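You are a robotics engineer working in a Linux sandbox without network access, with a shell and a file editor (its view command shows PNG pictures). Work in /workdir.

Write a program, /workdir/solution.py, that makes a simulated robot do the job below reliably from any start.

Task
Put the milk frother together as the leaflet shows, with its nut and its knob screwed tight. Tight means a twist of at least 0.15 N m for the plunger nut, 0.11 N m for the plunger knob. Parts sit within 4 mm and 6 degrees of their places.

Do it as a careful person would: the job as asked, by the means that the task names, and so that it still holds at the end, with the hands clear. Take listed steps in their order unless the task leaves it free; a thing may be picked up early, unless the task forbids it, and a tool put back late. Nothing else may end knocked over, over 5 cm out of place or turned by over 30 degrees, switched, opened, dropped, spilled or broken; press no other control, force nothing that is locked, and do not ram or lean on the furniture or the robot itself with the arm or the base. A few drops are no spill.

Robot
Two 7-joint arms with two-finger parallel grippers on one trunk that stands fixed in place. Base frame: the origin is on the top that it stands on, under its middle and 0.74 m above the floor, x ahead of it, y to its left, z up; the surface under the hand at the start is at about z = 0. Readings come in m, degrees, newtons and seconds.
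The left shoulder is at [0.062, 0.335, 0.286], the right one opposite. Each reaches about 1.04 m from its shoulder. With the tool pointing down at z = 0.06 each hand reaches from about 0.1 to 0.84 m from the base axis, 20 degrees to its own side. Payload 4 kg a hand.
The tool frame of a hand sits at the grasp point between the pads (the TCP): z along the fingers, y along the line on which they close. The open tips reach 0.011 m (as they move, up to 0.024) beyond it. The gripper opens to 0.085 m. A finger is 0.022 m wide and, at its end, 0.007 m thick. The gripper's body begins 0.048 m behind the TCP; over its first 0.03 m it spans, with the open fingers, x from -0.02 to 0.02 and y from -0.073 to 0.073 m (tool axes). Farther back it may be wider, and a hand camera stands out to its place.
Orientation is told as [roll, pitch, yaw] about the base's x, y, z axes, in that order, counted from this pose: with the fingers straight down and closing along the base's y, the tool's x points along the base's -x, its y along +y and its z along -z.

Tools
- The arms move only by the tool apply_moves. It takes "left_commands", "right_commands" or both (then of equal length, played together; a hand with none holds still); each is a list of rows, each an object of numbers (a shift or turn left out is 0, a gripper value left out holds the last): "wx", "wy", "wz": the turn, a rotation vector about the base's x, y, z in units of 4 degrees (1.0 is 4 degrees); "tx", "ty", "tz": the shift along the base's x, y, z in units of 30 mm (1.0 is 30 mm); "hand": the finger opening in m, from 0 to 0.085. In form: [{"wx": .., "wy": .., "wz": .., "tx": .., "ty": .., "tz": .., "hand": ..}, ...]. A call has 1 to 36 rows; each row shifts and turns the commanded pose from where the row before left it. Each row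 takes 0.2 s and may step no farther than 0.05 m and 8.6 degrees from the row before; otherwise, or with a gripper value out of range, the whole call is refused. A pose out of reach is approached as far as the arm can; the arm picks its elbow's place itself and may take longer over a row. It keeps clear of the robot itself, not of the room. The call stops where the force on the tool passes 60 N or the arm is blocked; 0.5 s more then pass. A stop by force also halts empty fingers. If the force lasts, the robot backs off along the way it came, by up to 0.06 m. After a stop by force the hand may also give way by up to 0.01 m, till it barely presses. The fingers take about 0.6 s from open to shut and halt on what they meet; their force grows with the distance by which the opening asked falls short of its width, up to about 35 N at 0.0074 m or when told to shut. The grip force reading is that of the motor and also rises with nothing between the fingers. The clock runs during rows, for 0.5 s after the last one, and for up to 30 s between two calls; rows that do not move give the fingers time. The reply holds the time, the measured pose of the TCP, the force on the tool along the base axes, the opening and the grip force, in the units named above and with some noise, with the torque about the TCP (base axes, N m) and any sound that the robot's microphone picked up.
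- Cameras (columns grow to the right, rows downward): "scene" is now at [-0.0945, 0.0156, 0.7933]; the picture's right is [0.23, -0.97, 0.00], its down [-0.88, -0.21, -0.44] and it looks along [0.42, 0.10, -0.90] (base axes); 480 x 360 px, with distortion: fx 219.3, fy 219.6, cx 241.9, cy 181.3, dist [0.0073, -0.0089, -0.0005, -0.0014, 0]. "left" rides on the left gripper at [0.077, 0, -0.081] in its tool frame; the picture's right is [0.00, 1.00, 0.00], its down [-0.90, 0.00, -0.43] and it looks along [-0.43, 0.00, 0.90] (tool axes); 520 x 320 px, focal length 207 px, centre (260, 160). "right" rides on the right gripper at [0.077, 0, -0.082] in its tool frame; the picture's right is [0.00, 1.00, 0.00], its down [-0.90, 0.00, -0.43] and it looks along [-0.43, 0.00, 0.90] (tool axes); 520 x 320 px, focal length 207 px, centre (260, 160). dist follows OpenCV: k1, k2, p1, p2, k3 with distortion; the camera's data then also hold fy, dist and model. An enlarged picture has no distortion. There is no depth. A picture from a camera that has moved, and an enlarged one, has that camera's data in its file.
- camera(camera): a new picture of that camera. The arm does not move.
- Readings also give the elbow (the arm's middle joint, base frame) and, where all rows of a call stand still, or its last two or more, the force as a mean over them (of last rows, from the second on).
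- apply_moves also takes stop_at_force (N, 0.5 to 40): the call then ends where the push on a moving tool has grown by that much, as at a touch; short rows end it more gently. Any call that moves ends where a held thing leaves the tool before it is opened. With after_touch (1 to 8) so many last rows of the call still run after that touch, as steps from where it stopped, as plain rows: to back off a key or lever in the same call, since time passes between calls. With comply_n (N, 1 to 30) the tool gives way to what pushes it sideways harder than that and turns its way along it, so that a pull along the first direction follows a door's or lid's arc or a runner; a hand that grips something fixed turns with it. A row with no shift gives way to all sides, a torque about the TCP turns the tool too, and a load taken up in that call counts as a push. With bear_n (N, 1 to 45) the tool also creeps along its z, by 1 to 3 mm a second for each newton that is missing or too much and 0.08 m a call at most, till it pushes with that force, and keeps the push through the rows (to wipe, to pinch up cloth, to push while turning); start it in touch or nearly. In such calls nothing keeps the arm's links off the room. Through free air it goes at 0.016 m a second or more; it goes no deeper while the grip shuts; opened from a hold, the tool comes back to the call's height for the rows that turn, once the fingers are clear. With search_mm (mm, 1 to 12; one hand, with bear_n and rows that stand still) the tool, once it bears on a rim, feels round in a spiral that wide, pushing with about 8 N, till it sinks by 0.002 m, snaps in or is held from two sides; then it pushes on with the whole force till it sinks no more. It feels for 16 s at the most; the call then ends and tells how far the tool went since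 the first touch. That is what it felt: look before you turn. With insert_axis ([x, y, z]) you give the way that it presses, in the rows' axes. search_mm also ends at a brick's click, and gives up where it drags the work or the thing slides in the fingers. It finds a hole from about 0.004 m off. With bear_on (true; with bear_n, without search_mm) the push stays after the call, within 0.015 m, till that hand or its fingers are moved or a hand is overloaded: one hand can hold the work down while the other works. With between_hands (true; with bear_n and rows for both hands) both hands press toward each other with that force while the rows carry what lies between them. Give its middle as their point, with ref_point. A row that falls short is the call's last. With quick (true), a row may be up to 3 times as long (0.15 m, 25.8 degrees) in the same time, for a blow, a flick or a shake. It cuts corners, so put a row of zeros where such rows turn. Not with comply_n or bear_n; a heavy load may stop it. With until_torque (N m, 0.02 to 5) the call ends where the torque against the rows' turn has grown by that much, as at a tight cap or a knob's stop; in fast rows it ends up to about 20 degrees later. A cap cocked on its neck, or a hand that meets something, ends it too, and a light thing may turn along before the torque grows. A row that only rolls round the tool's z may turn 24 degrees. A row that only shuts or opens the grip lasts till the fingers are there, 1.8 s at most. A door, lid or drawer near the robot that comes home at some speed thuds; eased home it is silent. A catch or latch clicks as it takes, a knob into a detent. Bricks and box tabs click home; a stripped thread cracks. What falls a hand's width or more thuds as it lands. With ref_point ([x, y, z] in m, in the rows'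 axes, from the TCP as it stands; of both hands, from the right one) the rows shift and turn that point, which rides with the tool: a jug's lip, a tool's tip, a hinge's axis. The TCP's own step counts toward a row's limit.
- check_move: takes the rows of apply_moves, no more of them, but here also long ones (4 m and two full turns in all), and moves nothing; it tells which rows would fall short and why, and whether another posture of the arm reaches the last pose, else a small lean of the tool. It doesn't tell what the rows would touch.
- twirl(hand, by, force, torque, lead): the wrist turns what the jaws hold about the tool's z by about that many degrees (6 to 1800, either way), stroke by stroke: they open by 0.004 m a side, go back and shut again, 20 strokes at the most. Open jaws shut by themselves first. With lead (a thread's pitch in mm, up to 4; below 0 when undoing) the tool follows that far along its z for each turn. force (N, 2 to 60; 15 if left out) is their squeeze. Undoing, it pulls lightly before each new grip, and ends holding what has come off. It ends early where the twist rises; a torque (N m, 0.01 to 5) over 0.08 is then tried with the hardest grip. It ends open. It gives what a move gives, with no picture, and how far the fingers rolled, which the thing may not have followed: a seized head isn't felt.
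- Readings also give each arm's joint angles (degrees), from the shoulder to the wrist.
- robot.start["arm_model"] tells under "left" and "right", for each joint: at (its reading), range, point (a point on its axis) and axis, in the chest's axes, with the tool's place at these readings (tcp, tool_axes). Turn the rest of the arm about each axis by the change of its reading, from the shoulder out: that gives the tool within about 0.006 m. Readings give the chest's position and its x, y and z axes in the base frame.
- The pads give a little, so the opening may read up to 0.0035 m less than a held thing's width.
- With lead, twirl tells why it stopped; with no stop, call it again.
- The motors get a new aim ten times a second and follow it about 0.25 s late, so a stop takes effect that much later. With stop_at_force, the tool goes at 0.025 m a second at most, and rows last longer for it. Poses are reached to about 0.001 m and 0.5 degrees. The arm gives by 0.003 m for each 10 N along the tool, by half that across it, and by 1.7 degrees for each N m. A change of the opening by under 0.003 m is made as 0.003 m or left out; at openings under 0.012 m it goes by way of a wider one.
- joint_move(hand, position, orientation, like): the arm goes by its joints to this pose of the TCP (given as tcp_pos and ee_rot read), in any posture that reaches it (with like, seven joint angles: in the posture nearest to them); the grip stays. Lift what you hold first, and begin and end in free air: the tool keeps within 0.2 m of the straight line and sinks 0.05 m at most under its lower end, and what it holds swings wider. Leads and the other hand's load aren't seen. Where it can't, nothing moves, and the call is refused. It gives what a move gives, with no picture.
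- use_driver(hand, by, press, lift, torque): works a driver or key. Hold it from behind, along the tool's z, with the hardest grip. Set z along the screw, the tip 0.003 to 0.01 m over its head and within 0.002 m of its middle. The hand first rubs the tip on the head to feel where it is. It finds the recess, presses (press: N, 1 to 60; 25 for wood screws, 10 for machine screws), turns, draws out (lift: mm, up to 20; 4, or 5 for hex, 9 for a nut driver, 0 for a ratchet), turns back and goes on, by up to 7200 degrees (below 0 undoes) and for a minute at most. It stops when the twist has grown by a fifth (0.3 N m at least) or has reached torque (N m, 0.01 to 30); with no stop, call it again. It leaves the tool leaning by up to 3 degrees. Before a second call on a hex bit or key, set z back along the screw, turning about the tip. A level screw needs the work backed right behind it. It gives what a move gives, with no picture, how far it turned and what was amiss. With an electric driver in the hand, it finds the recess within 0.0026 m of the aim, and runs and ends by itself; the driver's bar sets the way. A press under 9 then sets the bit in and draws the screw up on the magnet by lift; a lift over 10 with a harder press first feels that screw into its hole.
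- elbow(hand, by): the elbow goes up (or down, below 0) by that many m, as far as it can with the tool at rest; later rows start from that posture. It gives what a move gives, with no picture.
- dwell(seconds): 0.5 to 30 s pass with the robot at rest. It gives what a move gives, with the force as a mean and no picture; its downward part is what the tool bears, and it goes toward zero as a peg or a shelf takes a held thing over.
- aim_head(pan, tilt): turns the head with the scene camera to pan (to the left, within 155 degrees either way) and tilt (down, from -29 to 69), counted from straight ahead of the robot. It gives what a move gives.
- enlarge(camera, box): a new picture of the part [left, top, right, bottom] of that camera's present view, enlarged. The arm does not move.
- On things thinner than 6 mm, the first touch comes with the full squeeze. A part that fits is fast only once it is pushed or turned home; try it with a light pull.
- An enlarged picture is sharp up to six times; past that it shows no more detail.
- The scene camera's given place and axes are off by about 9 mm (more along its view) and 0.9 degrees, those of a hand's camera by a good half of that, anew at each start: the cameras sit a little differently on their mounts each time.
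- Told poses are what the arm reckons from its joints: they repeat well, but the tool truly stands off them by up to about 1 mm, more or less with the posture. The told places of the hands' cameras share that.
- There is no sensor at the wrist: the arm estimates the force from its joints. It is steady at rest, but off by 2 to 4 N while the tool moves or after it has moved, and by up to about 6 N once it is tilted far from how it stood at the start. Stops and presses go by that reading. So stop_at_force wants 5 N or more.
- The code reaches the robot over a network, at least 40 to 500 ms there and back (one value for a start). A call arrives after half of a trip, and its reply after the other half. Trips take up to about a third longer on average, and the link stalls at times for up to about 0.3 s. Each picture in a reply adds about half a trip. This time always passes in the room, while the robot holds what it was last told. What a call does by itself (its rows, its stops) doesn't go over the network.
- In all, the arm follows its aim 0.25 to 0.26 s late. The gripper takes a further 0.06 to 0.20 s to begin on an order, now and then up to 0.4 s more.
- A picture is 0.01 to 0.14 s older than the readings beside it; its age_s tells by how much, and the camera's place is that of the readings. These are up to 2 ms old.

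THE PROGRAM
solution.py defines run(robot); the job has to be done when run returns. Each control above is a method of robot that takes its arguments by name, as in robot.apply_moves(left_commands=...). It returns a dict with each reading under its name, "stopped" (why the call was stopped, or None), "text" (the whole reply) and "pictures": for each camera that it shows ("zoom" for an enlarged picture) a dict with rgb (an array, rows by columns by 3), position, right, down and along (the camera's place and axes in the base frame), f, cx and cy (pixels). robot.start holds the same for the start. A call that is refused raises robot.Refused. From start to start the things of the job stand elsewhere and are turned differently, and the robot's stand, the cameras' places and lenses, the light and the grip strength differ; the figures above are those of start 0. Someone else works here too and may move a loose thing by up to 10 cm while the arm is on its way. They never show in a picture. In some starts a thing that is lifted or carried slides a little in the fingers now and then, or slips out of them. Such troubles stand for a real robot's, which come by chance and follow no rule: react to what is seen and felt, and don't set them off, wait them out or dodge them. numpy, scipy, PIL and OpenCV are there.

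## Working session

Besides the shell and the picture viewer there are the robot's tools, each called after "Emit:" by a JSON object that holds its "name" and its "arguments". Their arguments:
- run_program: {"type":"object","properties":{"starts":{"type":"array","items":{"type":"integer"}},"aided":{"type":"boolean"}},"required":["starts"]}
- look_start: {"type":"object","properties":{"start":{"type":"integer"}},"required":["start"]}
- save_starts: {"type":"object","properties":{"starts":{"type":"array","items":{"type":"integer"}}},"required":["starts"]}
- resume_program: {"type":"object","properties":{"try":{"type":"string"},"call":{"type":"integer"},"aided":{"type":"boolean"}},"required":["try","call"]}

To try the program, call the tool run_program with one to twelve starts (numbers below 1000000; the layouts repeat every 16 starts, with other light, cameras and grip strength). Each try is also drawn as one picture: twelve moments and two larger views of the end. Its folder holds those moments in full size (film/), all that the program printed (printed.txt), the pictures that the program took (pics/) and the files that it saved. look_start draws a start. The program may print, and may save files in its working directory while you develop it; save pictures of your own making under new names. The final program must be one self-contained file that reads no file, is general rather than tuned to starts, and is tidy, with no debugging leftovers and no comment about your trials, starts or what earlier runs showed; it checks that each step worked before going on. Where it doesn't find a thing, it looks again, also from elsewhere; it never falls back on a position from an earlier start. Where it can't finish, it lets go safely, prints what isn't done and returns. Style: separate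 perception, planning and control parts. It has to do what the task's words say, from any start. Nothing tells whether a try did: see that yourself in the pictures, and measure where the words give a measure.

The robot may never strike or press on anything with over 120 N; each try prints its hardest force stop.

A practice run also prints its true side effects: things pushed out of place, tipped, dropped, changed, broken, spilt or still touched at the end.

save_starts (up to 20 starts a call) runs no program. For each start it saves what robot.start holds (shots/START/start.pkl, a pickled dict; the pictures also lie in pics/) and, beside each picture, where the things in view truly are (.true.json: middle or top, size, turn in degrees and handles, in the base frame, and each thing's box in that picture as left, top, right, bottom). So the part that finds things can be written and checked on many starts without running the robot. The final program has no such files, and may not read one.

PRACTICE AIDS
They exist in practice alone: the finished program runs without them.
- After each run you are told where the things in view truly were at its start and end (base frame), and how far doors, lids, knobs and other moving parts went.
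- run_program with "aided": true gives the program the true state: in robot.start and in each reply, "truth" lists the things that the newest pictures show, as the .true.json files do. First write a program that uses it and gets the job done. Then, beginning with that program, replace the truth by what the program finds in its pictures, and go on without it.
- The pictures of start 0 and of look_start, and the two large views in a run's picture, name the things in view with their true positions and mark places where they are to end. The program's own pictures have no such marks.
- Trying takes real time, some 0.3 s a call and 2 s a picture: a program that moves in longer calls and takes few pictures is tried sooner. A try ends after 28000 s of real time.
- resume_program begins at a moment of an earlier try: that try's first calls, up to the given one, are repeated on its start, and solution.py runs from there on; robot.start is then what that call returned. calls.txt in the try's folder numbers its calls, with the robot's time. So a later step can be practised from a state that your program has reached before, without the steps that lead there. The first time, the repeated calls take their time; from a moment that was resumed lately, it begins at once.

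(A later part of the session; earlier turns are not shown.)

```bash
cd /workdir && wc -l src/*.py && cat src/a_geometry.py src/b_parts.py
```

```text
  134 src/a_geometry.py
   88 src/b_parts.py
  164 src/c1_find.py
  112 src/c2_fit.py
   36 src/c3_jug.py
   59 src/c4_places.py
  395 src/d_planning.py
  206 src/e_control.py
  220 src/f_lookout.py
  354 src/g_job.py
 1768 total
"""Put a milk frother together as its leaflet shows.

Order of work: plunger into the jug; coarse sieve, spacer, fine sieve and nut onto its rod; the nut
screwed tight (for this the plunger comes out of the jug and goes back in); lid; knob screwed tight.

The file has five parts: geometry, perception, planning, control and the job itself.
Lengths are in metres, angles in degrees and forces in newtons. A pose is a 4 x 4 matrix in the
base frame. Functions on poses and points take whole arrays of them.
"""
from contextlib import contextmanager
from dataclasses import dataclass
from functools import cached_property

import cv2
import numpy as np
from scipy.optimize import least_squares
from scipy.spatial import ConvexHull
from scipy.spatial.transform import Rotation

# ======================================================================================
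# Geometry
# ======================================================================================

UP = np.array([0.0, 0.0, 1.0])
FLAT = np.array([1.0, 1.0, 0.0])
TOOL_DOWN = np.diag([-1.0, 1.0, -1.0])


class Trouble(Exception):
    """A step did not work."""


def length(v):
    return np.linalg.norm(v, axis=-1)


def unit(v):
    v = np.asarray(v, float)
    return v / (length(v)[..., None] + 1e-12)


def dot(a, b):
    return np.sum(a * b, axis=-1)


def angle(a, b):
    return np.degrees(np.arccos(np.clip(dot(unit(a), unit(b)), -1, 1)))


def heading(azimuth):
    a = np.radians(azimuth)
    return np.stack([np.cos(a), np.sin(a), np.zeros_like(a)], -1)


def rotation(vector):
    """Rotation matrices from rotation vectors in degrees."""
    vector = np.asarray(vector, float)
    matrices = Rotation.from_rotvec(vector.reshape(-1, 3), degrees=True).as_matrix()
    return matrices.reshape(vector.shape + (3,))


def turn_between(start, end):
    """Rotation vectors, in degrees and base axes, that take one orientation to another."""
    change = end[..., :3, :3] @ np.swapaxes(start[..., :3, :3], -1, -2)
    vectors = Rotation.from_matrix(change.reshape(-1, 3, 3)).as_rotvec(degrees=True)
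    return vectors.reshape(change.shape[:-1])


def axes(z, x_hint):
    """Orientation with the given z axis and its x axis as near to the hint as may be."""
    z = unit(z)
    x = unit(x_hint - z * dot(z, x_hint)[..., None])
    return np.stack(np.broadcast_arrays(x, np.cross(z, x), z), -1)


def axes_round(z):
    """Some orientation with the given z axis."""
    return axes(z, np.eye(3)[np.argmin(np.abs(z))])


def pose(position, orientation):
    position = np.asarray(position, float)
    result = np.zeros(np.broadcast_shapes(position.shape[:-1], orientation.shape[:-2]) + (4, 4))
    result[..., :3, :3], result[..., :3, 3], result[..., 3, 3] = orientation, position, 1
    return result


def upright(position):
    return pose(position, np.eye(3))


def origin(poses):
    return poses[..., :3, 3]


def carry(poses, points):
    """Base-frame places of points that are given in the frame of each pose."""
    return np.asarray(points) @ np.swapaxes(poses[..., :3, :3], -1, -2) + origin(poses)[..., None, :]


def shifted(poses, shift):
    return pose(origin(poses) + shift, poses[..., :3, :3])


def backed(poses, distance):
    """Tool poses drawn back along the fingers."""
    return shifted(poses, -distance * poses[..., :3, 2])


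def turned(poses, vector, pivot):
    spin = rotation(vector)
    lever = (spin @ (origin(poses) - pivot)[..., None])[..., 0]
    return pose(pivot + lever, spin @ poses[..., :3, :3])


def between(start, end, count):
    """Evenly spaced poses after `start` up to `end`, along a new axis before the matrices."""
    share = np.arange(1, count + 1)[:, None] / count
    positions = origin(start)[..., None, :] + share * (origin(end) - origin(start))[..., None, :]
    spin = rotation(share * turn_between(start, end)[..., None, :])
    return pose(positions, spin @ start[..., None, :3, :3])


def route(*stations, step=0.03, turn=8.0):
    """Poses in short steps through the stations, the first station included."""
    stations = np.broadcast_arrays(*stations)
    legs = [stations[0][..., None, :, :]]
    for start, end in zip(stations, stations[1:]):
        steps = max(length(origin(end) - origin(start)).max() / step,
                    length(turn_between(start, end)).max() / turn)
        legs.append(between(start, end, max(1, int(np.ceil(steps)))))
    return np.concatenate(legs, -3)


# The parts. Each has its own frame: the origin in the middle of its underside, z along its bore.

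JUG, PLUNGER, COARSE, SPACER = 'jug', 'plunger', 'coarse sieve', 'spacer'
FINE, NUT, LID, KNOB = 'fine sieve', 'nut', 'lid', 'knob'
LOADED = 'plunger with its sieves'


@dataclass(frozen=True)
class Part:
    drums: tuple            # cylinders that hold it: radius, bottom, top
    rings: tuple            # what tells it from afar: kind of surface, radius, height, whether it is there
    middle: float           # the height at which those rings place it
    profile: tuple          # its outline from the bottom up: radius, height
    marks: tuple            # circles on its faces: radius, height, which way the face looks
    grip: float = 0.0       # height of the middle of the stretch that the pads take
    reach: float = 0.0      # how far the fingertips may go below that
    width: float = 0.0      # its width there
    disc: float = 0.0       # top of the disc that the fingertips stay above
    lean: float = 4.0       # how far the hand may lean from its axis to fit it
    tilts: tuple = ()       # at which it may come to rest, other than upright
    reversible: bool = False

    @property
    def radius(self):
        return max(drum[0] for drum in self.drums)

    @property
    def height(self):
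        return max(drum[2] for drum in self.drums)


def sieve(colour):
    return Part(drums=((0.034, 0, 0.004), (0.010, 0.004, 0.011)),
                rings=((colour, 0.031, 0.004, True), (colour, 0.006, 0.010, True), (colour, 0.042, 0, False)),
                middle=0.004, profile=((0.0338, 0), (0.0338, 0.0034), (0.0098, 0.0034), (0.0098, 0.0107)),
                marks=((0.0288, 0.0034, 1), (0.0032, 0.011, 1)), grip=0.0075, reach=0.0025, width=0.020, disc=0.004,
                lean=37, tilts=(14,))


def collar(colour, radius, height, chamfer, reach):
    return Part(drums=((radius, 0, height),),
                rings=((colour, 0.6 * radius, height / 2, True), ('ground', radius + 0.009, height / 2, True)),
                middle=height / 2,
                profile=((radius - chamfer, 0), (radius, chamfer), (radius, height - chamfer), (radius - chamfer, height)),
                marks=((0.0033, 0, -1), (0.0033, height, 1)),
                grip=height / 2, reach=reach, width=2 * radius, lean=37, tilts=(20, 40, 65, 90), reversible=True)


PARTS = {
    JUG: Part(drums=((0.039, 0, 0.105),),
              rings=(('grey', 0.018, 0.105, True), ('grey', 0.033, 0.105, True), ('gleam', 0.0385, 0.105, True),
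                     ('gleam', 0.032, 0.105, False), ('ground', 0.046, 0.105, True)),
              middle=0.105, profile=(), marks=((0.039, 0.105, 1), (0.037, 0.105, 1))),
    PLUNGER: Part(drums=((0.033, 0, 0.004), (0.003, 0.004, 0.150)),
                  rings=(('grey', 0.031, 0.004, True), ('gleam', 0.031, 0.004, True), ('grey', 0.004, 0.004, True),
                         ('ground', 0.022, 0.004, True), ('ground', 0.039, 0.004, True)),
                  middle=0.004, profile=((0.0327, 0), (0.0327, 0.003)), marks=((0.02885, 0.003, 1),),
                  grip=0.136, reach=0.014, width=0.006, lean=25),
    LOADED: Part(drums=((0.034, 0, 0.030), (0.013, 0.030, 0.057), (0.003, 0.057, 0.150)),
                 rings=(('blue', 0.031, 0.029, True), ('blue', 0.042, 0.029, False), ('blue', 0.006, 0.029, False)),
                 middle=0.029, profile=((0.0338, 0.026), (0.0338, 0.0294)), marks=((0.0288, 0.0294, 1),),
                 grip=0.136, reach=0.014, width=0.006, lean=25),
    COARSE: sieve('red'),
    SPACER: collar('yellow', 0.009, 0.011, chamfer=0.0006, reach=0.0035),
    FINE: sieve('blue'),
    NUT: collar('black', 0.0128, 0.014, chamfer=0.001, reach=0.0045),
    LID: Part(drums=((0.036, 0, 0.008), (0.041, 0.008, 0.011), (0.012, 0.011, 0.027)),
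              rings=(('black', 0.012, 0.011, True), ('black', 0.024, 0.011, True), ('black', 0.034, 0.011, True),
                     ('gleam', 0.042, 0.011, False), ('ground', 0.048, 0.011, True)),
              middle=0.011, profile=((0.041, 0.008), (0.041, 0.0108), (0.0117, 0.0145), (0.0117, 0.0265)),
              marks=((0.0038, 0.027, 1),), grip=0.021, reach=0.0055, width=0.024, disc=0.0145, lean=37, tilts=(14,)),
    KNOB: Part(drums=((0.015, 0, 0.026),), rings=(('wood', 0.004, 0.011, True), ('wood', 0.010, 0.011, True)),
               middle=0.012,
               profile=((0.009, 0), (0.0135, 0.0048), (0.015, 0.012), (0.0135, 0.020), (0.0085, 0.0248), (0.0005, 0.026)),
               marks=((0.0033, 0, -1),), grip=0.012, reach=0.008, width=0.030, tilts=(47, 78, 101, 136, 172)),
}
ROD_END = Part(drums=((0.003, 0.138, 0.150),), rings=(), middle=0.150,
               profile=((0.003, 0.138), (0.003, 0.148), (0.002, 0.150)), marks=())
ROD_LENGTH = 0.150
SEATS = {COARSE: 0.004, SPACER: 0.015, FINE: 0.026, NUT: 0.037, LID: 0.093, KNOB: 0.139}     # up the plunger
NUT_THREAD = 0.006          # how far above its seat the nut meets its thread
BOARD_TOP = 0.010
JUG_FLOOR = 0.004
RIM_RADIUS = 0.03847
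RIM_HEIGHT = 0.105
HANDLE = (0.056, 0.022, 0.015, 0.100)       # distance from the jug's axis, radius, bottom, top
```

```bash
cd /workdir && cat src/d_planning.py
```

```text
# ======================================================================================
# Planning
# ======================================================================================

FINGERTIP = 0.024           # beyond the TCP, with the fingers nearly shut
PAD_HALF_WIDTH = 0.011
FINGER_ROOM = 0.02          # how much wider than a part the fingers open
READY = 0.085               # how far back from a part the hand looks at it
ROD_IN_VIEW = (0.035, 0.04, 0.11)       # where, in the tool frame, no held part hides the rod's tip
WRENCH_SLOPE, WRENCH_TURN = 32.0, 50.0  # of the hand that takes the nut from the side
TRAVEL_HEIGHT = 0.24
CEILING = 0.775             # shelves may hang above this
JOINT_SPEED = 17.0
IMPOSSIBLE = 500.0          # plans are costed in seconds; this much rules one out
MAST = [(0, 0, 0.02, 0.06), (0, 0, 0.06, 0.055)] + [
    (-0.125 * (z - 0.1), 0, z, 0.035) for z in np.arange(0.1, 0.85, 0.04)]


def hand_balls(opening):
    """Balls (x, y, z, radius in the tool frame) that fill the hand and wrist."""
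    y = opening / 2
    tips = [(x, s * (y + 0.005), 0.016, 0.008) for x in (-0.004, 0.004) for s in (-1, 1)]
    fingers = [(0, s * (y + out), z, radius) for s in (-1, 1)
               for out, z, radius in ((0.007, -0.002, 0.012), (0.016, -0.025, 0.017))]
    body = [(0, across, -0.062, 0.022) for across in (-0.052, -0.026, 0, 0.026, 0.052)]
    camera = [(0.078, 0, -0.092, 0.024)] + [(0.055, s, -0.15, 0.024) for s in (-0.025, 0.025)]
    wrist = [(0, 0, -0.108, 0.042)] + [(0, 0, -z, 0.048) for z in (0.15, 0.19, 0.23, 0.27, 0.31)]
    return np.array(tips + fingers + body + camera + wrist)


def rolling(balls):
    """Balls that cover these at any roll of the tool."""
    off_axis = balls[length(balls[:, :2]) > 0.04]
    return np.concatenate([balls] + [balls_at(pose(0 * UP, rotation(roll * UP)), off_axis) for roll in range(60, 360, 60)])


def held_balls(name, grasp):
    """The hand's balls, and small ones on the outside of a part that has this pose in the tool frame."""
    points = [radius * heading(bearing) + height * UP
              for radius, bottom, top in PARTS[name].drums for height in np.arange(bottom, top, 0.05)
              for bearing in np.arange(0, 360, 45 if radius > 0.02 else 120)]
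    return np.r_[hand_balls(PARTS[name].width), np.c_[carry(grasp, points), np.full(len(points), 0.002)]]


def balls_at(poses, balls):
    centres = carry(poses, balls[:, :3])
    return np.concatenate([centres, np.broadcast_to(balls[:, 3:], centres.shape[:-1] + (1,))], -1)


def gap(balls, others):
    """Least distance between two sets of balls."""
    a, b = balls[..., :, None, :], others[..., None, :, :]
    return (length(a[..., :3] - b[..., :3]) - a[..., 3] - b[..., 3]).min((-1, -2))


def shortfall(room, wanted, least=0.0):
    """The cost of having less room than is wanted."""
    share = np.clip((wanted - room) / (wanted - least), 0, None)
    return 20 * share ** 2 + IMPOSSIBLE * (share > 1)


def outside_box(excess):
    """Signed distance to a box or drum, from how far a point is beyond each pair of its faces."""
    return length(np.maximum(excess, 0)) + np.minimum(excess.max(-1), 0)


class Chain:
    """The kinematics of one arm."""

    def __init__(self, start, side):
        model = start['arm_model'][side]
        chest = pose(start['chest position'], np.array(start['chest axes']).T)
        self.at, self.limits = np.array(model['at']), np.array(model['range'])
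        self.points = carry(chest, model['point'])
        self.axes = unit(model['axis']) @ chest[:3, :3].T
        self.tool = chest @ pose(model['tcp'], np.array(model['tool_axes']).T)
        self.foot = self.points[0] * FLAT
        self.column = np.array([(*self.foot[:2], z, 0.055) for z in np.linspace(0.03, self.points[1, 2], 7)])

    def forward(self, joints):
        """Tool poses, joint places and joint axes for these joint angles."""
        spins = rotation((joints - self.at)[..., None] * self.axes)
        steps = pose(self.points - (spins @ self.points[..., None])[..., 0], spins)
        link, points, directions = np.eye(4), [], []
        for index in range(7):
            link = link @ steps[..., index, :, :]
            points.append(link[..., :3, :3] @ self.points[index] + origin(link))
            directions.append(link[..., :3, :3] @ self.axes[index])
        return link @ self.tool, np.stack(points, -2), np.stack(directions, -2)

    def inverse(self, targets, joints, rounds, moving=1.0):
        """The least change of the moving joints that reaches the targets, and whether it does."""
        for _ in range(rounds):
            tools, points, directions = self.forward(joints)
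            miss = np.concatenate([origin(targets) - origin(tools),
                                   0.3 * np.radians(turn_between(tools, targets))], -1)
            sweep = np.cross(directions, origin(tools)[..., None, :] - points)
            effect = np.swapaxes(np.concatenate([sweep, 0.3 * directions], -1), -1, -2) * moving
            back = np.swapaxes(effect, -1, -2)
            step = (back @ np.linalg.solve(effect @ back + 1e-4 * np.eye(6), miss[..., None]))[..., 0]
            joints = joints + np.degrees(step) / np.maximum(1, 2 * np.abs(step).max(-1, keepdims=True))
        return joints, length(miss) < 0.002

    def postures(self, targets, swivels):
        """Elbow-up postures that reach the targets, each with the index of its target."""
        wrists = origin(backed(targets, 0.31)) - self.foot
        bearings = np.degrees(np.arctan2(wrists[:, 1], wrists[:, 0])) * self.axes[0, 2]
        seeds = np.array([(-swivel, 20, swivel, 100, 0, bend, roll)
                          for swivel in swivels for bend in (60, -50) for roll in (-90, 90)], float)
        index = np.repeat(np.arange(len(targets)), len(seeds))
        joints = np.tile(seeds, (len(targets), 1))
        joints[:, 0] += bearings[index]
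        joints, reached = self.inverse(targets[index], joints, 20, np.array([1, 1, 0, 1, 1, 1, 1]))
        joints = (joints + 180) % 360 - 180
        good = reached & (self.slack(joints) > 0) & (np.abs(joints[:, 0]) < 150)
        _, first = np.unique(np.c_[index, np.round(joints / 5)][good], axis=0, return_index=True)
        return joints[good][first], index[good][first]

    def follow(self, routes, joints):
        """The postures that the arm goes through along each route, and whether it gets through."""
        path, through = [], True
        for stage in range(routes.shape[-3]):
            joints, reached = self.inverse(routes[..., stage, :, :], joints, 3)
            path.append(joints)
            through = through & reached
        return np.stack(path, -2), through

    def slack(self, joints):
        """Degrees left to the nearest joint limit, straight elbow or straight wrist."""
        limits = np.minimum(joints - self.limits[:, 0], self.limits[:, 1] - joints).min(-1)
        return np.minimum(limits, np.minimum(joints[..., 3] - 12, np.abs(joints[..., 5]) - 8))

    def balls(self, joints, hand):
        """Balls that fill the hand, the forearm and the upper arm."""
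        tools, points, _ = self.forward(joints)
        shoulder, elbow, wrist = points[..., 1, :], points[..., 3, :], points[..., 5, :]
        links = [end + share * (elbow - end) for end in (wrist, shoulder) for share in np.linspace(0.15, 1, 6)]
        links = np.stack(links, -2)
        links = np.concatenate([links, np.full(links.shape[:-1] + (1,), 0.055)], -1)
        return np.concatenate([balls_at(tools, hand), links], -2)


class Scene:
    """What is known of the table: the loose things, the board and the big things at the back."""

    def __init__(self, robot_places):
        self.things = {}
        self.board = None
        self.backdrop = None
        self.open_places = list(robot_places)

    def off_board(self, points):
        """Signed distance to the board's outline, positive beside it."""
        local = (points - origin(self.board.place)) @ self.board.place[:3, :2]
        return outside_box(np.abs(local) - self.board.half_size)

    def ground(self, points):
        return BOARD_TOP * (self.off_board(points) < 0)

    def room_to_things(self, balls, ignore=()):
        points, room = balls[..., :3], np.ones(balls.shape[:-1])
        for name, place in self.things.items():
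            if name in ignore:
                continue
            drums = [(0, *drum) for drum in PARTS[name].drums] + [HANDLE] * (name == JUG)
            local = (points - origin(place)) @ place[:3, :3]
            for offset, radius, bottom, top in drums:
                excess = np.stack([np.hypot(local[..., 0] - offset, local[..., 1]) - radius,
                                   np.abs(local[..., 2] - (bottom + top) / 2) - (top - bottom) / 2], -1)
                room = np.minimum(room, outside_box(excess))
        return (room - balls[..., 3]).min(-1)

    def room_to_backdrop(self, balls):
        """The leaflet, and whatever else hides much of the table, is taken to lean back from its foot."""
        if self.backdrop is None:
            return np.ones(balls.shape[:-2])
        height = balls[..., 2]
        room = np.maximum(0.56 * height - 0.83 * self.backdrop.depth(balls), height - 0.28)
        return (room - balls[..., 3]).min(-1)

    def room_to_walls(self, balls):
        """The space between places that are known to be open holds no wall."""
        places = self.open_places + [origin(place) for place in self.things.values()]
        if self.board is not None:
            places = places + list(self.board.corners(margin=0.1))
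        sides = ConvexHull(np.array(places)[:, :2]).equations
        return -(balls[..., :2] @ sides[:, :2].T + sides[:, 2]).max((-1, -2))

    def risk(self, balls, ignore=()):
        """The cost of passing through these sets of balls, one path for each leading index."""
        bulk = balls[..., balls.reshape(-1, *balls.shape[-2:])[0, :, 3] > 0.01, :]
        cost = shortfall(self.room_to_things(balls, ignore).min(-1), 0.02, -0.002)
        cost += shortfall((bulk[..., 2] - bulk[..., 3] - self.ground(bulk[..., :3])).min((-1, -2)), 0.008, -0.004)
        cost += shortfall(CEILING - (bulk[..., 2] + bulk[..., 3]).max((-1, -2)), 0.012)
        cost += shortfall(self.room_to_backdrop(bulk).min(-1), 0.03, -0.015)
        cost += shortfall(gap(balls, np.array(MAST)).min(-1), 0.03, -0.005)
        return cost + shortfall(self.room_to_walls(balls).min(-1), -0.04, -0.085)


def spun_round(tools, pivots, step=15):
    """Tool poses at every turn about the vertical through their pivots, along a new first axis."""
    turns = np.arange(0, 360, step)[:, None] * UP
    return turned(tools, turns.reshape(-1, *(1,) * (tools.ndim - 2), 3), pivots)


def aimed(tools, point, spot):
    """Tool poses shifted so that the point lies at that spot of the tool's frame."""
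    return shifted(tools, point - carry(tools, [spot])[..., 0, :])


def raised(tools, name=None):
    """Tool poses lifted to where the hand, with that part in it, passes over everything."""
    height = TRAVEL_HEIGHT + 0.07 * (name in (PLUNGER, LOADED))
    return shifted(tools, np.maximum(height - origin(tools)[..., 2:], 0) * UP)


def total_cost(plans):
    return sum(plan.cost for plan in plans)


def grasps(part, place, floor):
    """Tool poses that take a part across its axis, how far each leans from it, and how shallow it is."""
    axis = place[:3, 2]
    level = np.cross(UP, axis) if abs(axis[2]) < 0.9999 else np.array([0.0, 1.0, 0.0])
    facing = axes(-axis, np.cross(axis, level))
    spin, lean = (grid.ravel() for grid in np.meshgrid(np.arange(0, 360, 15), np.arange(-180, 180, 5)))
    frames = facing @ rotation(spin[:, None] * UP) @ rotation(lean[:, None] * [0, 1, 0])
    x, y, z = np.moveaxis(frames, -1, 0)
    lean = np.minimum(np.abs(lean), 180 - np.abs(lean)) if part.reversible else np.abs(lean)

    # A slanted pad takes the part nearer to its low corner, which stays off the floor or the disc.
    centre = origin(place) + part.grip * axis
    normal, depth = (axis, part.grip - part.disc) if part.disc else (UP, centre[2] - floor - 0.0005)
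    aside = np.clip(0.012 * (x @ normal), -0.006, 0.006)
    sag = (PAD_HALF_WIDTH - np.abs(aside)) * np.abs(x @ normal) + (part.width / 2 + 0.012) * np.abs(y @ normal)
    reach = np.minimum(np.maximum(part.reach, 0.0001 * lean),
                       (depth - 0.001 - sag) / np.maximum(-z @ normal, 0.1))
    tools = pose(centre + aside[:, None] * x + (reach - FINGERTIP)[:, None] * z, frames)
    usable = (angle(z, -UP) < 68) & (reach > -0.0006) & ((lean > 15) | (lean % 10 == 0))
    if part.disc:
        usable &= lean <= 35
    return tools[usable], lean[usable], np.maximum(part.reach - reach, 0)[usable]


@dataclass
class Plan:
    side: str
    stations: np.ndarray    # the poses that the tool goes through
    joints: np.ndarray      # the posture at the first of them
    swept: np.ndarray       # balls that cover the arm on its way there and along the route
    cost: float


class Planner:
    """Chooses where and how the arms go, from their present postures."""

    def __init__(self, scene, arms):
        self.scene, self.arms = scene, arms

    def other(self, side):
        return self.arms['left' if side == 'right' else 'right']

    def cheapest(self, sides, stations, costs, hand, ignore=(), swivels=(0,), extra=None):
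        """The best of many routes, for one of these arms that goes by its joints to the route's start."""
        stations = np.stack(np.broadcast_arrays(*stations)).reshape(len(stations), -1, 4, 4)
        if stations.shape[1] == 0:
            return None
        routes = route(*stations)
        balls = balls_at(routes, hand)
        costs = np.ravel(costs) + self.scene.risk(balls, ignore)
        plans = []
        for side in sides:
            chain, joints, column = self.arms[side].chain, self.arms[side].joints, self.other(side).chain.column
            rough = (costs + shortfall(gap(balls, chain.column).min(-1), 0.06, 0.025)
                     + shortfall(gap(balls, column).min(-1), 0.09, 0.04))
            short = np.argsort(rough)[:min(150, np.sum(rough < IMPOSSIBLE))]
            starts, index = chain.postures(routes[short, 0], swivels) if len(short) else ([], [])
            if not len(index):
                continue
            index = short[index]
            paths, through = chain.follow(routes[index], starts)
            transfers = joints + np.linspace(0, 1, 10)[1:, None] * (starts - joints)[:, None]
            swept = chain.balls(np.concatenate([transfers, paths], 1), hand)
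            totals = (rough[index] + self.scene.risk(swept, ignore) + IMPOSSIBLE * ~through
                      + shortfall(self.scene.room_to_things(swept[:, :9]).min(-1), 0.025, 0.005)
                      + shortfall(gap(swept, column).min(-1), 0.07, 0.04)
                      + shortfall(chain.slack(paths).min(-1), 14, 2)
                      + np.abs(starts - joints).max(-1) / JOINT_SPEED + np.abs(starts[:, 2]) / 30
                      + (0 if extra is None else extra(swept)))
            best = np.argmin(totals)
            plans.append(Plan(side, stations[:, index[best]], starts[best], swept[best].reshape(-1, 4), totals[best]))
        return min((plan for plan in plans if plan.cost < IMPOSSIBLE), key=lambda plan: plan.cost, default=None)

    def rest(self, side, avoid):
        """A place, high up and near the arm's own foot, where it waits clear of the given balls."""
        foot, hand = self.arms[side].chain.foot, hand_balls(self.arms[side].opening)
        places = np.array([foot + reach * heading(np.sign(foot[1]) * bearing) + height * UP
                           for bearing in (-50, -30, -10, 15, 35) for reach in (0.27, 0.36) for height in (0.3, 0.38)])
        poses, there = spun_round(pose(places, TOOL_DOWN), places, 60), self.other(side).balls()
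        return self.cheapest([side], [poses], shortfall(gap(balls_at(poses, hand), avoid), 0.15, 0.03), hand,
                             extra=lambda swept: (shortfall(gap(swept[:, -1], avoid), 0.08, 0.01)
                                                  + shortfall(gap(swept, there).min(-1), 0.05, 0.0)))

    def look(self, sides, point, height):
        """A pose at that height from which the hand's camera looks down on a point."""
        tools = np.stack([aimed(pose(point, TOOL_DOWN), point, (ahead, 0, height - point[2]))
                          for ahead in (0.05, -0.02, -0.1)])
        return self.cheapest(sides, [spun_round(tools, point, 30)], np.tile([0, 1, 5], 12), hand_balls(0.085))

    def calibration(self, side):
        """Poses from which the hand's camera sees the jug's rim from several sides and distances."""
        rim = origin(self.scene.things[JUG]) + RIM_HEIGHT * UP
        stations = [spun_round(aimed(pose(rim, rotation(yaw * UP) @ TOOL_DOWN), rim, spot), rim)
                    for yaw, *spot in ((0, 0.04, 0, 0.185), (30, 0.06, 0, 0.1), (80, 0.04, 0.07, 0.1),
                                       (130, 0.04, -0.07, 0.1), (170, 0.04, 0, 0.155))]
        return self.cheapest([side], stations, 0, hand_balls(0.085))

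    def pick(self, sides, name, place, roll=False):
        """Stations: above the part, ready to take it, at it."""
        part = PARTS[name]
        tools, lean, shallow = grasps(part, place, self.scene.ground(origin(place)))
        ready, hand = backed(tools, READY), hand_balls(part.width + FINGER_ROOM)
        costs = lean / 3 + 1000 * shallow + 15 * (lean > part.lean)
        allowed = lean <= (0 if roll else 180)
        return self.cheapest(sides, [poses[allowed] for poses in (raised(ready, name), ready, tools)], costs[allowed],
                             rolling(hand) if roll else hand, (name, PLUNGER) if name == LOADED else (name,))

    def free_spots(self):
        """Places on the board, with how much room each has, the roomiest first."""
        spots = carry(self.scene.board.place, [(along, across, BOARD_TOP) for along in np.linspace(-0.18, 0.18, 10)
                                               for across in (-0.055, 0, 0.055)])
        room = self.scene.room_to_things(np.c_[spots + 0.005 * UP, np.zeros(len(spots))][:, None], (LOADED,))
        order = np.argsort(-room)
        return spots[order], room[order]

    def set_down(self, side, name, grasp, spots):
        """Stations: above a spot, the held part on it as upright as the hand allows, the hand drawn back."""
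        part, tool = PARTS[name], np.linalg.inv(grasp)
        tilts = np.array([tilt for tilt in (0, 10, 20, 30, 60, 90) if tilt <= angle(tool[:3, 2], -UP)])
        frames = rotation(tilts[:, None] * unit(np.cross(UP, tool[:3, 2])))
        places = pose(spots[:, None] - lowest(part, frames[..., 2])[:, None] * UP, frames)
        tools = spun_round(places @ tool, origin(places), 20)
        costs = tilts * (1 + (tilts > 25)) + IMPOSSIBLE * (angle(tools[..., :3, 2], -UP) > 66)
        return self.cheapest([side], [raised(tools, name), tools, raised(backed(tools, READY), name)], costs,
                             held_balls(name, grasp), (name,))

    def fitting(self, side, name, grasp):
        """Stations: where the camera sees past the held part to the jug, the part over its place, the part in it."""
        jug = origin(self.scene.things[JUG])
        if name in (PLUNGER, LOADED):
            mouth, spot, depth = jug + RIM_HEIGHT * UP, (0.05, 0.08, 0.2), RIM_HEIGHT - JUG_FLOOR
        else:
            mouth, spot, depth = jug + (JUG_FLOOR + ROD_LENGTH) * UP, ROD_IN_VIEW, 0.005 if name == KNOB else 0.06
        tools = spun_round(upright(mouth) @ np.linalg.inv(grasp), mouth)
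        hand = held_balls(name, grasp)
        return self.cheapest([side], [aimed(tools, mouth, spot), shifted(tools, 0.02 * UP), shifted(tools, -depth * UP)],
                             0, rolling(hand) if name == KNOB else hand, (JUG, PLUNGER))

    def wrench(self, side, foot, avoid):
        """Stations for a hand that comes from the side to the nut, turns it and leaves."""
        nut = foot + (SEATS[NUT] + NUT_THREAD + PARTS[NUT].grip + 0.002) * UP
        level = axes(heading(0.0) * np.cos(np.radians(WRENCH_SLOPE)) - UP * np.sin(np.radians(WRENCH_SLOPE)), -UP)
        tools = spun_round(backed(pose(nut, level), FINGERTIP - 0.007), nut, 10)
        ends = turned(tools, -WRENCH_TURN * UP, nut)
        ready = backed(tools, 0.06)
        stations = [raised(backed(tools, 0.1)), ready, tools, between(tools, ends, 2)[:, 0], ends, tools, ready]
        return self.cheapest([side], stations, 0, hand_balls(PARTS[NUT].width + FINGER_ROOM), (LOADED,),
                             (-50, -25, 0, 25, 50), lambda swept: shortfall(gap(swept, avoid).min(-1), 0.04, 0.015))

    def two_hands(self, foot):
        """Plans for a hand on the rod and a hand on the nut, with the plunger standing there."""
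        pairs = []
        for side in self.arms:
            top = self.pick([side], LOADED, upright(foot), roll=True)
            if top is not None:
                posture, _ = self.arms[side].chain.inverse(top.stations[-1], top.joints, 10)
                avoid = self.arms[side].chain.balls(posture, rolling(hand_balls(0.02)))
                pairs.append((top, self.wrench(self.other(side).side, foot, avoid)))
        return min((pair for pair in pairs if pair[1] is not None), key=total_cost, default=None)

    def workplace(self):
        """The spot on the board where both hands get at the plunger best."""
        spots, room = self.free_spots()
        found = []
        for spot in spots[room > 0.06]:
            pair = self.two_hands(spot)
            if pair is not None:
                found.append((total_cost(pair), spot))
            if len(found) == 5:
                break
        if not found:
            raise Trouble('there is no room to screw the nut down')
        return min(found, key=lambda choice: choice[0])[1]
```

```bash
cd /workdir && cat src/e_control.py src/f_lookout.py
```

```text
# ======================================================================================
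# Control
# ======================================================================================

ROWS_PER_CALL = 36
SHUT = 0.0
TOUCH = 6.0                 # the force that counts as a touch
STIFFNESS = 2400.0          # of the arm against a push from below, at most


class Link:
    """The robot, with its latest readings."""

    def __init__(self, robot):
        self.robot = robot
        self.readings = dict(robot.start)

    def call(self, control, **arguments):
        try:
            reply = getattr(self.robot, control)(**arguments)
        except self.robot.Refused as refusal:
            raise Trouble(f'{control} was refused: {refusal}') from None
        self.readings.update(reply)
        return reply


class Camera:
    """A camera that rides on something whose pose is known."""

    def __init__(self, link, name, carrier):
        self.link, self.name, self.carrier = link, name, carrier
        self.whole = View(link.robot.start['pictures'][name])
        self.seat = np.linalg.inv(carrier()) @ self.whole.told
        self.mount = np.eye(4)          # its true pose in the frame of its told pose

    def look(self, point=None, span=None):
        """A new picture: the whole view, or enlarged to show a span of so many metres round a point."""
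        size = self.whole.size
        middle, half = size / 2, size / 2
        if point is not None:
            local = carry(np.linalg.inv(self.carrier() @ self.seat @ self.mount), [point])[0]
            scale = self.whole.focal / max(local[2], 0.01)
            half = half * np.clip(scale * span / size[1], 1 / 6, 1)
            middle = np.clip(self.whole.centre + scale * local[:2], half, size - half)
        reply = self.link.call('enlarge', camera=self.name, box=np.r_[middle - half, middle + half].tolist())
        view = View(reply['pictures']['zoom'], self.mount)
        self.seat = np.linalg.inv(self.carrier()) @ view.told
        return view


def rows_along(poses):
    """Rows for apply_moves that step from each pose to the next."""
    steps = np.c_[np.diff(origin(poses), axis=0) / 0.03, turn_between(poses[:-1], poses[1:]) / 4]
    return [dict(zip(('tx', 'ty', 'tz', 'wx', 'wy', 'wz'), map(float, step))) for step in steps]


class Arm:
    """One arm with its gripper and hand camera."""

    def __init__(self, link, side):
        self.link, self.side = link, side
        self.chain = Chain(link.readings, side)
        self.camera = Camera(link, side, lambda: self.pose)

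    def reading(self, name):
        return np.array(self.link.readings[f'{self.side}_{name}'], float)

    @property
    def pose(self):
        turn = Rotation.from_euler('xyz', self.reading('ee_rot'), degrees=True).as_matrix()
        return pose(self.reading('tcp_pos'), turn @ TOOL_DOWN)

    @property
    def joints(self):
        return self.reading('joint angles')

    @property
    def opening(self):
        return float(self.reading('opening'))

    def balls(self):
        return self.chain.balls(self.joints, hand_balls(self.opening))

    def holds(self, name):
        return -0.0035 < self.opening - PARTS[name].width < 0.003

    def upthrust(self):
        """The upward force on the tool at rest."""
        self.link.call('dwell', seconds=0.5)
        return float(self.reading('wrist_force')[2])

    def play(self, rows, **options):
        """Run the rows; tell why they were stopped, if they were."""
        for first in range(0, len(rows), ROWS_PER_CALL):
            commands = {f'{self.side}_commands': rows[first:first + ROWS_PER_CALL]}
            stopped = self.link.call('apply_moves', **commands, **options)['stopped']
            if stopped:
                return stopped
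        return None

    def move(self, rows):
        stopped = self.play(rows)
        if stopped:
            raise Trouble(f'the {self.side} arm was stopped: {stopped}')

    def go(self, *stations, step=0.03, within=0.004):
        """Go in straight lines through free air, and take out what error is left."""
        for _ in range(3):
            self.move(rows_along(route(self.pose, *stations, step=step)) + [{}])
            stations = stations[-1:]
            error = length(origin(self.pose) - origin(stations[0]))
            if error < within:
                return
        if error > 0.004:
            raise Trouble(f'the {self.side} arm did not get there')

    def settle(self, *stations):
        self.go(*stations, step=0.02, within=0.0003)

    def touch(self, target, step=0.0015):
        """Creep toward a pose; tell whether something was met on the way."""
        return self.play(rows_along(route(self.pose, target, step=step)) + [{}], stop_at_force=TOUCH) is not None

    def swing(self, joints, target):
        """Go by the joints to a pose, in the given posture."""
        if np.abs(joints - self.joints).max() < 10:
            self.go(target)
            return
        turn = Rotation.from_matrix(target[:3, :3] @ TOOL_DOWN).as_euler('xyz', degrees=True)
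        try:
            stopped = self.link.call('joint_move', hand=self.side, position=origin(target).tolist(),
                                     orientation=turn.tolist(), like=joints.tolist())['stopped']
        except Trouble:
            if joints[5] * self.joints[5] < 0:
                raise
            self.go(*self.chain.forward(np.linspace(self.joints, joints, 12)[1:-1])[0], target)
            return
        if stopped:
            raise Trouble(f'the {self.side} arm was stopped: {stopped}')

    def grip(self, opening):
        self.move([{'hand': float(np.clip(opening, 0, 0.085))}])

    def spin(self, degrees, rise=0.0, step=8.5):
        """Turn the tool anticlockwise about the vertical."""
        count = max(1, int(np.ceil(abs(degrees) / step)))
        self.move([{'wz': float(degrees / count / 4), 'tz': float(rise / count / 0.03)}] * count)

    def wind_to(self, wrist):
        """Turn the downward tool until the last joint reads so much."""
        self.spin(self.joints[6] - wrist)

    @contextmanager
    def pressing(self, force, unloaded):
        """Bear down with that force, over what the tool reads when unloaded, for the length of the block."""
        depth = 0.0
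        for _ in range(8):
            lacking = force - (self.upthrust() - unloaded)
            if lacking < 1 or depth > 0.02:
                break
            step = min(lacking / STIFFNESS, 0.005)
            self.move([{'tz': -step / 0.06}] * 2)
            depth += step
        try:
            if lacking > 3:
                raise Trouble(f'the {self.side} hand found nothing firm to press on')
            yield
        finally:
            self.play([{'tz': depth / 0.06}] * 2)

    def withdraw(self):
        """Let go, draw back along the fingers and rise."""
        if origin(self.pose)[2] < TRAVEL_HEIGHT - 0.01:
            self.grip(self.opening + 0.012)
            self.go(backed(self.pose, 0.06), raised(backed(self.pose, READY)))


class Rig:
    """Both arms and the head camera, in the scene."""

    def __init__(self, robot):
        self.link = Link(robot)
        self.arms = {side: Arm(self.link, side) for side in ('left', 'right')}
        self.head = Camera(self.link, 'scene', lambda: np.eye(4))
        places = [arm.chain.foot + 0.08 * heading(bearing) for arm in self.arms.values()
                  for bearing in range(0, 360, 45)]
        self.scene = Scene(places + [ball[:3] for arm in self.arms.values() for ball in arm.balls()])
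        self.planner = Planner(self.scene, self.arms)

    def start(self, plan, task):
        """Go to the first station of a plan."""
        if plan is None:
            raise Trouble(f'no way was found to {task}')
        arm = self.arms[plan.side]
        arm.swing(plan.joints, plan.stations[0])
        return arm

    def begin(self, plan, task):
        """Get the other arm out of the way, then go to the first station of a plan."""
        if plan is not None:
            other = self.planner.other(plan.side)
            if gap(other.balls(), plan.swept) < 0.07:
                self.start(self.planner.rest(other.side, plan.swept), 'make room')
        return self.start(plan, task)


# ======================================================================================
# Looking: the cameras keep the scene up to date
# ======================================================================================

SURE = 0.4                  # the share of a part's outline that a picture has to bear out


class Lookout:
    def __init__(self, rig):
        self.rig, self.scene = rig, rig.scene
        self.leads = {name: [] for name in PARTS if name != LOADED}     # of loose parts: (score, middle)
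        self.misses = []        # (name, place) where a close look found nothing
        self.sides = []         # the arms whose cameras are calibrated
        self.lid_on = False

    def middle(self, name):
        return carry(self.scene.things[name], [PARTS[name].middle * UP])[0]

    def know(self, name, place):
        self.scene.things[name] = place
        self.leads[name] = [(1.0, self.middle(name))]

    def forget(self, name):
        """A part no longer lies on the table."""
        self.scene.things.pop(name, None)
        self.leads.pop(name, None)

    def doubt(self, name):
        """A part is not where it was thought to be."""
        middle = self.middle(name)
        self.misses.append((name, middle))
        self.leads[name] = [lead for lead in self.leads[name] if length(lead[1] - middle) > 0.02]
        del self.scene.things[name]
        self.follow_leads(name)

    def follow_leads(self, name):
        """Take a part to be where it was seen best."""
        if self.leads[name]:
            middle = max(self.leads[name], key=lambda lead: lead[0])[1]
            if name not in self.scene.things or length((middle - self.middle(name)) * FLAT) > 0.012:
                foot = middle * FLAT + self.scene.ground(middle) * UP
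                self.scene.things[name] = upright(foot)

    def glance(self, camera, point, span):
        """Look round a point for all the loose parts."""
        view = camera.look(point, span)
        grid = table_grid(point, 0.7 * span)
        for name, leads in self.leads.items():
            if name == JUG and self.lid_on:
                continue
            leads[:] = [(score * (0.5 if view.shows(middle) else 1), middle) for score, middle in leads]
            for score, middle in sightings(view, name, grid):
                sight_line = np.c_[view.slide(middle, np.linspace(middle[2], 0.12, 12)), np.zeros(12)]
                score *= 0.4 if self.scene.room_to_things(sight_line, (name,)) < 0 and name != JUG else 1
                score *= 0.3 ** sum(length(middle - miss) < 0.02 for missed, miss in self.misses if missed == name)
                if name == JUG or self.scene.backdrop.depth(middle) < 0.02:
                    leads.append((score, middle))
            leads[:] = [lead for lead in leads if lead[0] > (0.04 if name == PLUNGER else 0.1)]
            self.follow_leads(name)

    def survey(self):
        """Find the board and the parts with the head's camera, turning the head where need be."""
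        for pan in (None, 20, -20, 60, -60):
            if pan is not None:
                self.rig.link.call('aim_head', pan=pan, tilt=60)
            view = self.rig.head.look()
            try:
                self.scene.board = Board(view)
            except Trouble:
                continue
            self.scene.backdrop = Backdrop(view, self.scene.board)
            for point in carry(self.scene.board.place, [(along, 0, 0) for along in (0, -0.27, 0.27)]):
                self.glance(self.rig.head, point, 0.45)
            return
        raise Trouble('the board is not in view')

    def visit(self, point, height=0.33):
        """Look at a place with whichever hand gets there best."""
        plan = self.rig.planner.look(self.sides or self.rig.arms, point, height)
        if plan is None:
            return None
        arm = self.rig.begin(plan, 'look round')
        self.glance(arm.camera, point, 0.35)
        return arm

    def whereabouts(self, name):
        """Where a loose part is thought to be; if that is not known, the hands' cameras search the table."""
        places = [(0, 0), (0.25, 0), (-0.25, 0), (0, -0.2), (0.3, -0.2), (-0.3, -0.2), (0.42, 0.1), (-0.42, 0.1)]
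        for point in carry(self.scene.board.place, np.c_[places, np.zeros(len(places))]):
            if name not in self.scene.things:
                self.visit(point)
        if name not in self.scene.things:
            raise Trouble(f'the {name} is nowhere to be seen')
        return self.scene.things[name]

    def inspect(self, arm, name):
        """Look closely at a loose part; tell whether it is there."""
        middle = self.middle(name)
        view = arm.camera.look(middle, 2 * PARTS[name].radius + 0.04)
        for seen in [view.slide(seen, middle[2]) for _, seen in sightings(view, name, table_grid(middle, 0.04))[:2]] + [middle]:
            place, score = lying_place(view, name, seen)
            if score > SURE:
                self.know(name, place)
                return True
        self.doubt(name)
        return False

    def rim_middles(self, view, middle, reach):
        grid = table_grid(middle, reach)
        return [view.slide(seen, middle[2]) for _, seen in sightings(view, JUG, grid)[:3]]

    def calibrate(self, side):
        """Find how a hand's camera truly sits, from five pictures of the jug's rim."""
        for _ in range(4):
            before = origin(self.whereabouts(JUG))
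            plan = self.rig.planner.calibration(side)
            arm = self.rig.begin(plan, 'look at the jug')
            arm.grip(0.085)
            self.glance(arm.camera, before + 0.05 * UP, 0.3)
            shift = (origin(self.whereabouts(JUG)) - before) * FLAT
            if length(shift) > 0.035:
                continue
            rim, views, middles = before * FLAT + shift + (BOARD_TOP + RIM_HEIGHT) * UP, [], []
            for station in plan.stations:
                arm.go(shifted(station, shift))
                views.append(arm.camera.look(rim, 0.16))
                middles.append((self.rim_middles(views[-1], rim, 0.07) + [rim])[0])
            mount, rim, share = fit_rim(views, middles, np.repeat([5, 0.6], 3))
            if share > 0.15:
                arm.camera.mount = mount
                for view in views:
                    view.camera = view.camera @ mount
                foot = rim - RIM_HEIGHT * UP
                self.know(JUG, pose(foot, rotation(handle_bearing(views, foot) * UP)))
                self.sides.append(side)
                return
        raise Trouble(f'the {side} camera did not get a good view of the jug')

    def correct_survey(self, jug):
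        """Shift the board and the leaflet by what the head's camera was off at the jug."""
        shift = (origin(self.scene.things[JUG]) - jug) * FLAT
        if length(shift) < 0.035:
            self.scene.board.place = self.scene.backdrop.place = shifted(self.scene.board.place, shift)

    def see_jug(self, arm):
        """Look at the jug from close above; tell whether it stands near where it was thought to."""
        jug = self.scene.things[JUG]
        for span in (0.17, 0.4):
            view = arm.camera.look(origin(jug) + RIM_HEIGHT * UP, span)
            foot = self.jug_foot(view, origin(jug), span / 2)
            if foot is not None:
                moved = length(foot - origin(jug)) > 0.01
                frame = rotation(handle_bearing([view], foot) * UP) if moved else jug[:3, :3]
                self.know(JUG, pose(foot, frame))
                if PLUNGER not in self.leads and PLUNGER in self.scene.things:
                    self.scene.things[PLUNGER] = shifted(self.scene.things[PLUNGER], foot - origin(jug))
                return not moved
        raise Trouble('the jug is not in view')

    def jug_foot(self, view, near, reach):
        """Where the jug stands, told by its rim or by the lid on it."""
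        if self.lid_on:
            seat = (JUG_FLOOR + SEATS[LID]) * UP
            grid = table_grid(near, reach) + (near[2] - BOARD_TOP / 2) * UP + seat
            for _, seen in sightings(view, LID, grid)[:3]:
                foot, score = standing_place([view], PARTS[LID], seen - PARTS[LID].middle * UP, 0.004, 0)
                if score > SURE:
                    return foot - seat
            return None
        rim = near + RIM_HEIGHT * UP
        for middle in self.rim_middles(view, rim, reach) + [rim]:
            _, middle, share = fit_rim([view], [middle], np.full(6, 0.001))
            if share > 0.2:
                return middle - RIM_HEIGHT * UP
        return None

    def see_rod(self, arm, foot):
        """The foot of the plunger, told by its tip, when it stands near that place."""
        view = arm.camera.look(foot + ROD_LENGTH * UP, 0.03)
        foot, score = standing_place([view], ROD_END, foot, 0.005, 0)
        if score < 0.25:
            raise Trouble('the tip of the rod is not in view')
        return foot

    def see_rod_in_jug(self, arm):
        foot = self.see_rod(arm, origin(self.scene.things[JUG]) + JUG_FLOOR * UP)
        self.scene.things[PLUNGER] = upright(foot)
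        return foot

    def see_on_rod(self, arm, name, foot, height):
        """How high up the plunger a part sits that should be near that height, or None if it is not there."""
        part, jug = PARTS[name], origin(self.scene.things[JUG])
        view = arm.camera.look(foot + (height + part.middle) * UP, 2 * part.radius + 0.02)
        seen, score = standing_place([view], part, foot + height * UP, 0, 0.008, behind_wall(jug, view.eye))
        return seen[2] - foot[2] if score > 0.25 else None

    def see_from_side(self, arm, name, near, across, along):
        """Where a part on the rod is, for a hand that looks from the side."""
        part = PARTS[name]
        view = arm.camera.look(near + part.middle * UP, 2 * part.radius + 0.01)
        seen, score = standing_place([view], part, near, across, along, behind_fingers(arm.pose, arm.opening, view.eye))
        if score < 0.25:
            raise Trouble(f'the {name} is not in view on the rod')
        return seen

    def nut_gap(self, arm, sieve):
        nut = self.see_from_side(arm, NUT, sieve + (SEATS[NUT] - SEATS[FINE] + NUT_THREAD / 2) * UP, 0.002, 0.004)
        return nut[2] - sieve[2] - (SEATS[NUT] - SEATS[FINE])

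    def see_grasp(self, arm, name, grasp):
        """The pose in the tool frame of a held part that had this one."""
        part, tool = PARTS[name], arm.pose
        if arm.holds(name):
            view = arm.camera.look(carry(tool @ grasp, [part.middle * UP])[0], 2 * part.radius + 0.02)
            place, score = held_place(view, part, tool @ grasp, tool, arm.opening)
            if score > SURE:
                return np.linalg.inv(tool) @ place
        raise Trouble(f'the {name} is not in the hand as it should be')
```

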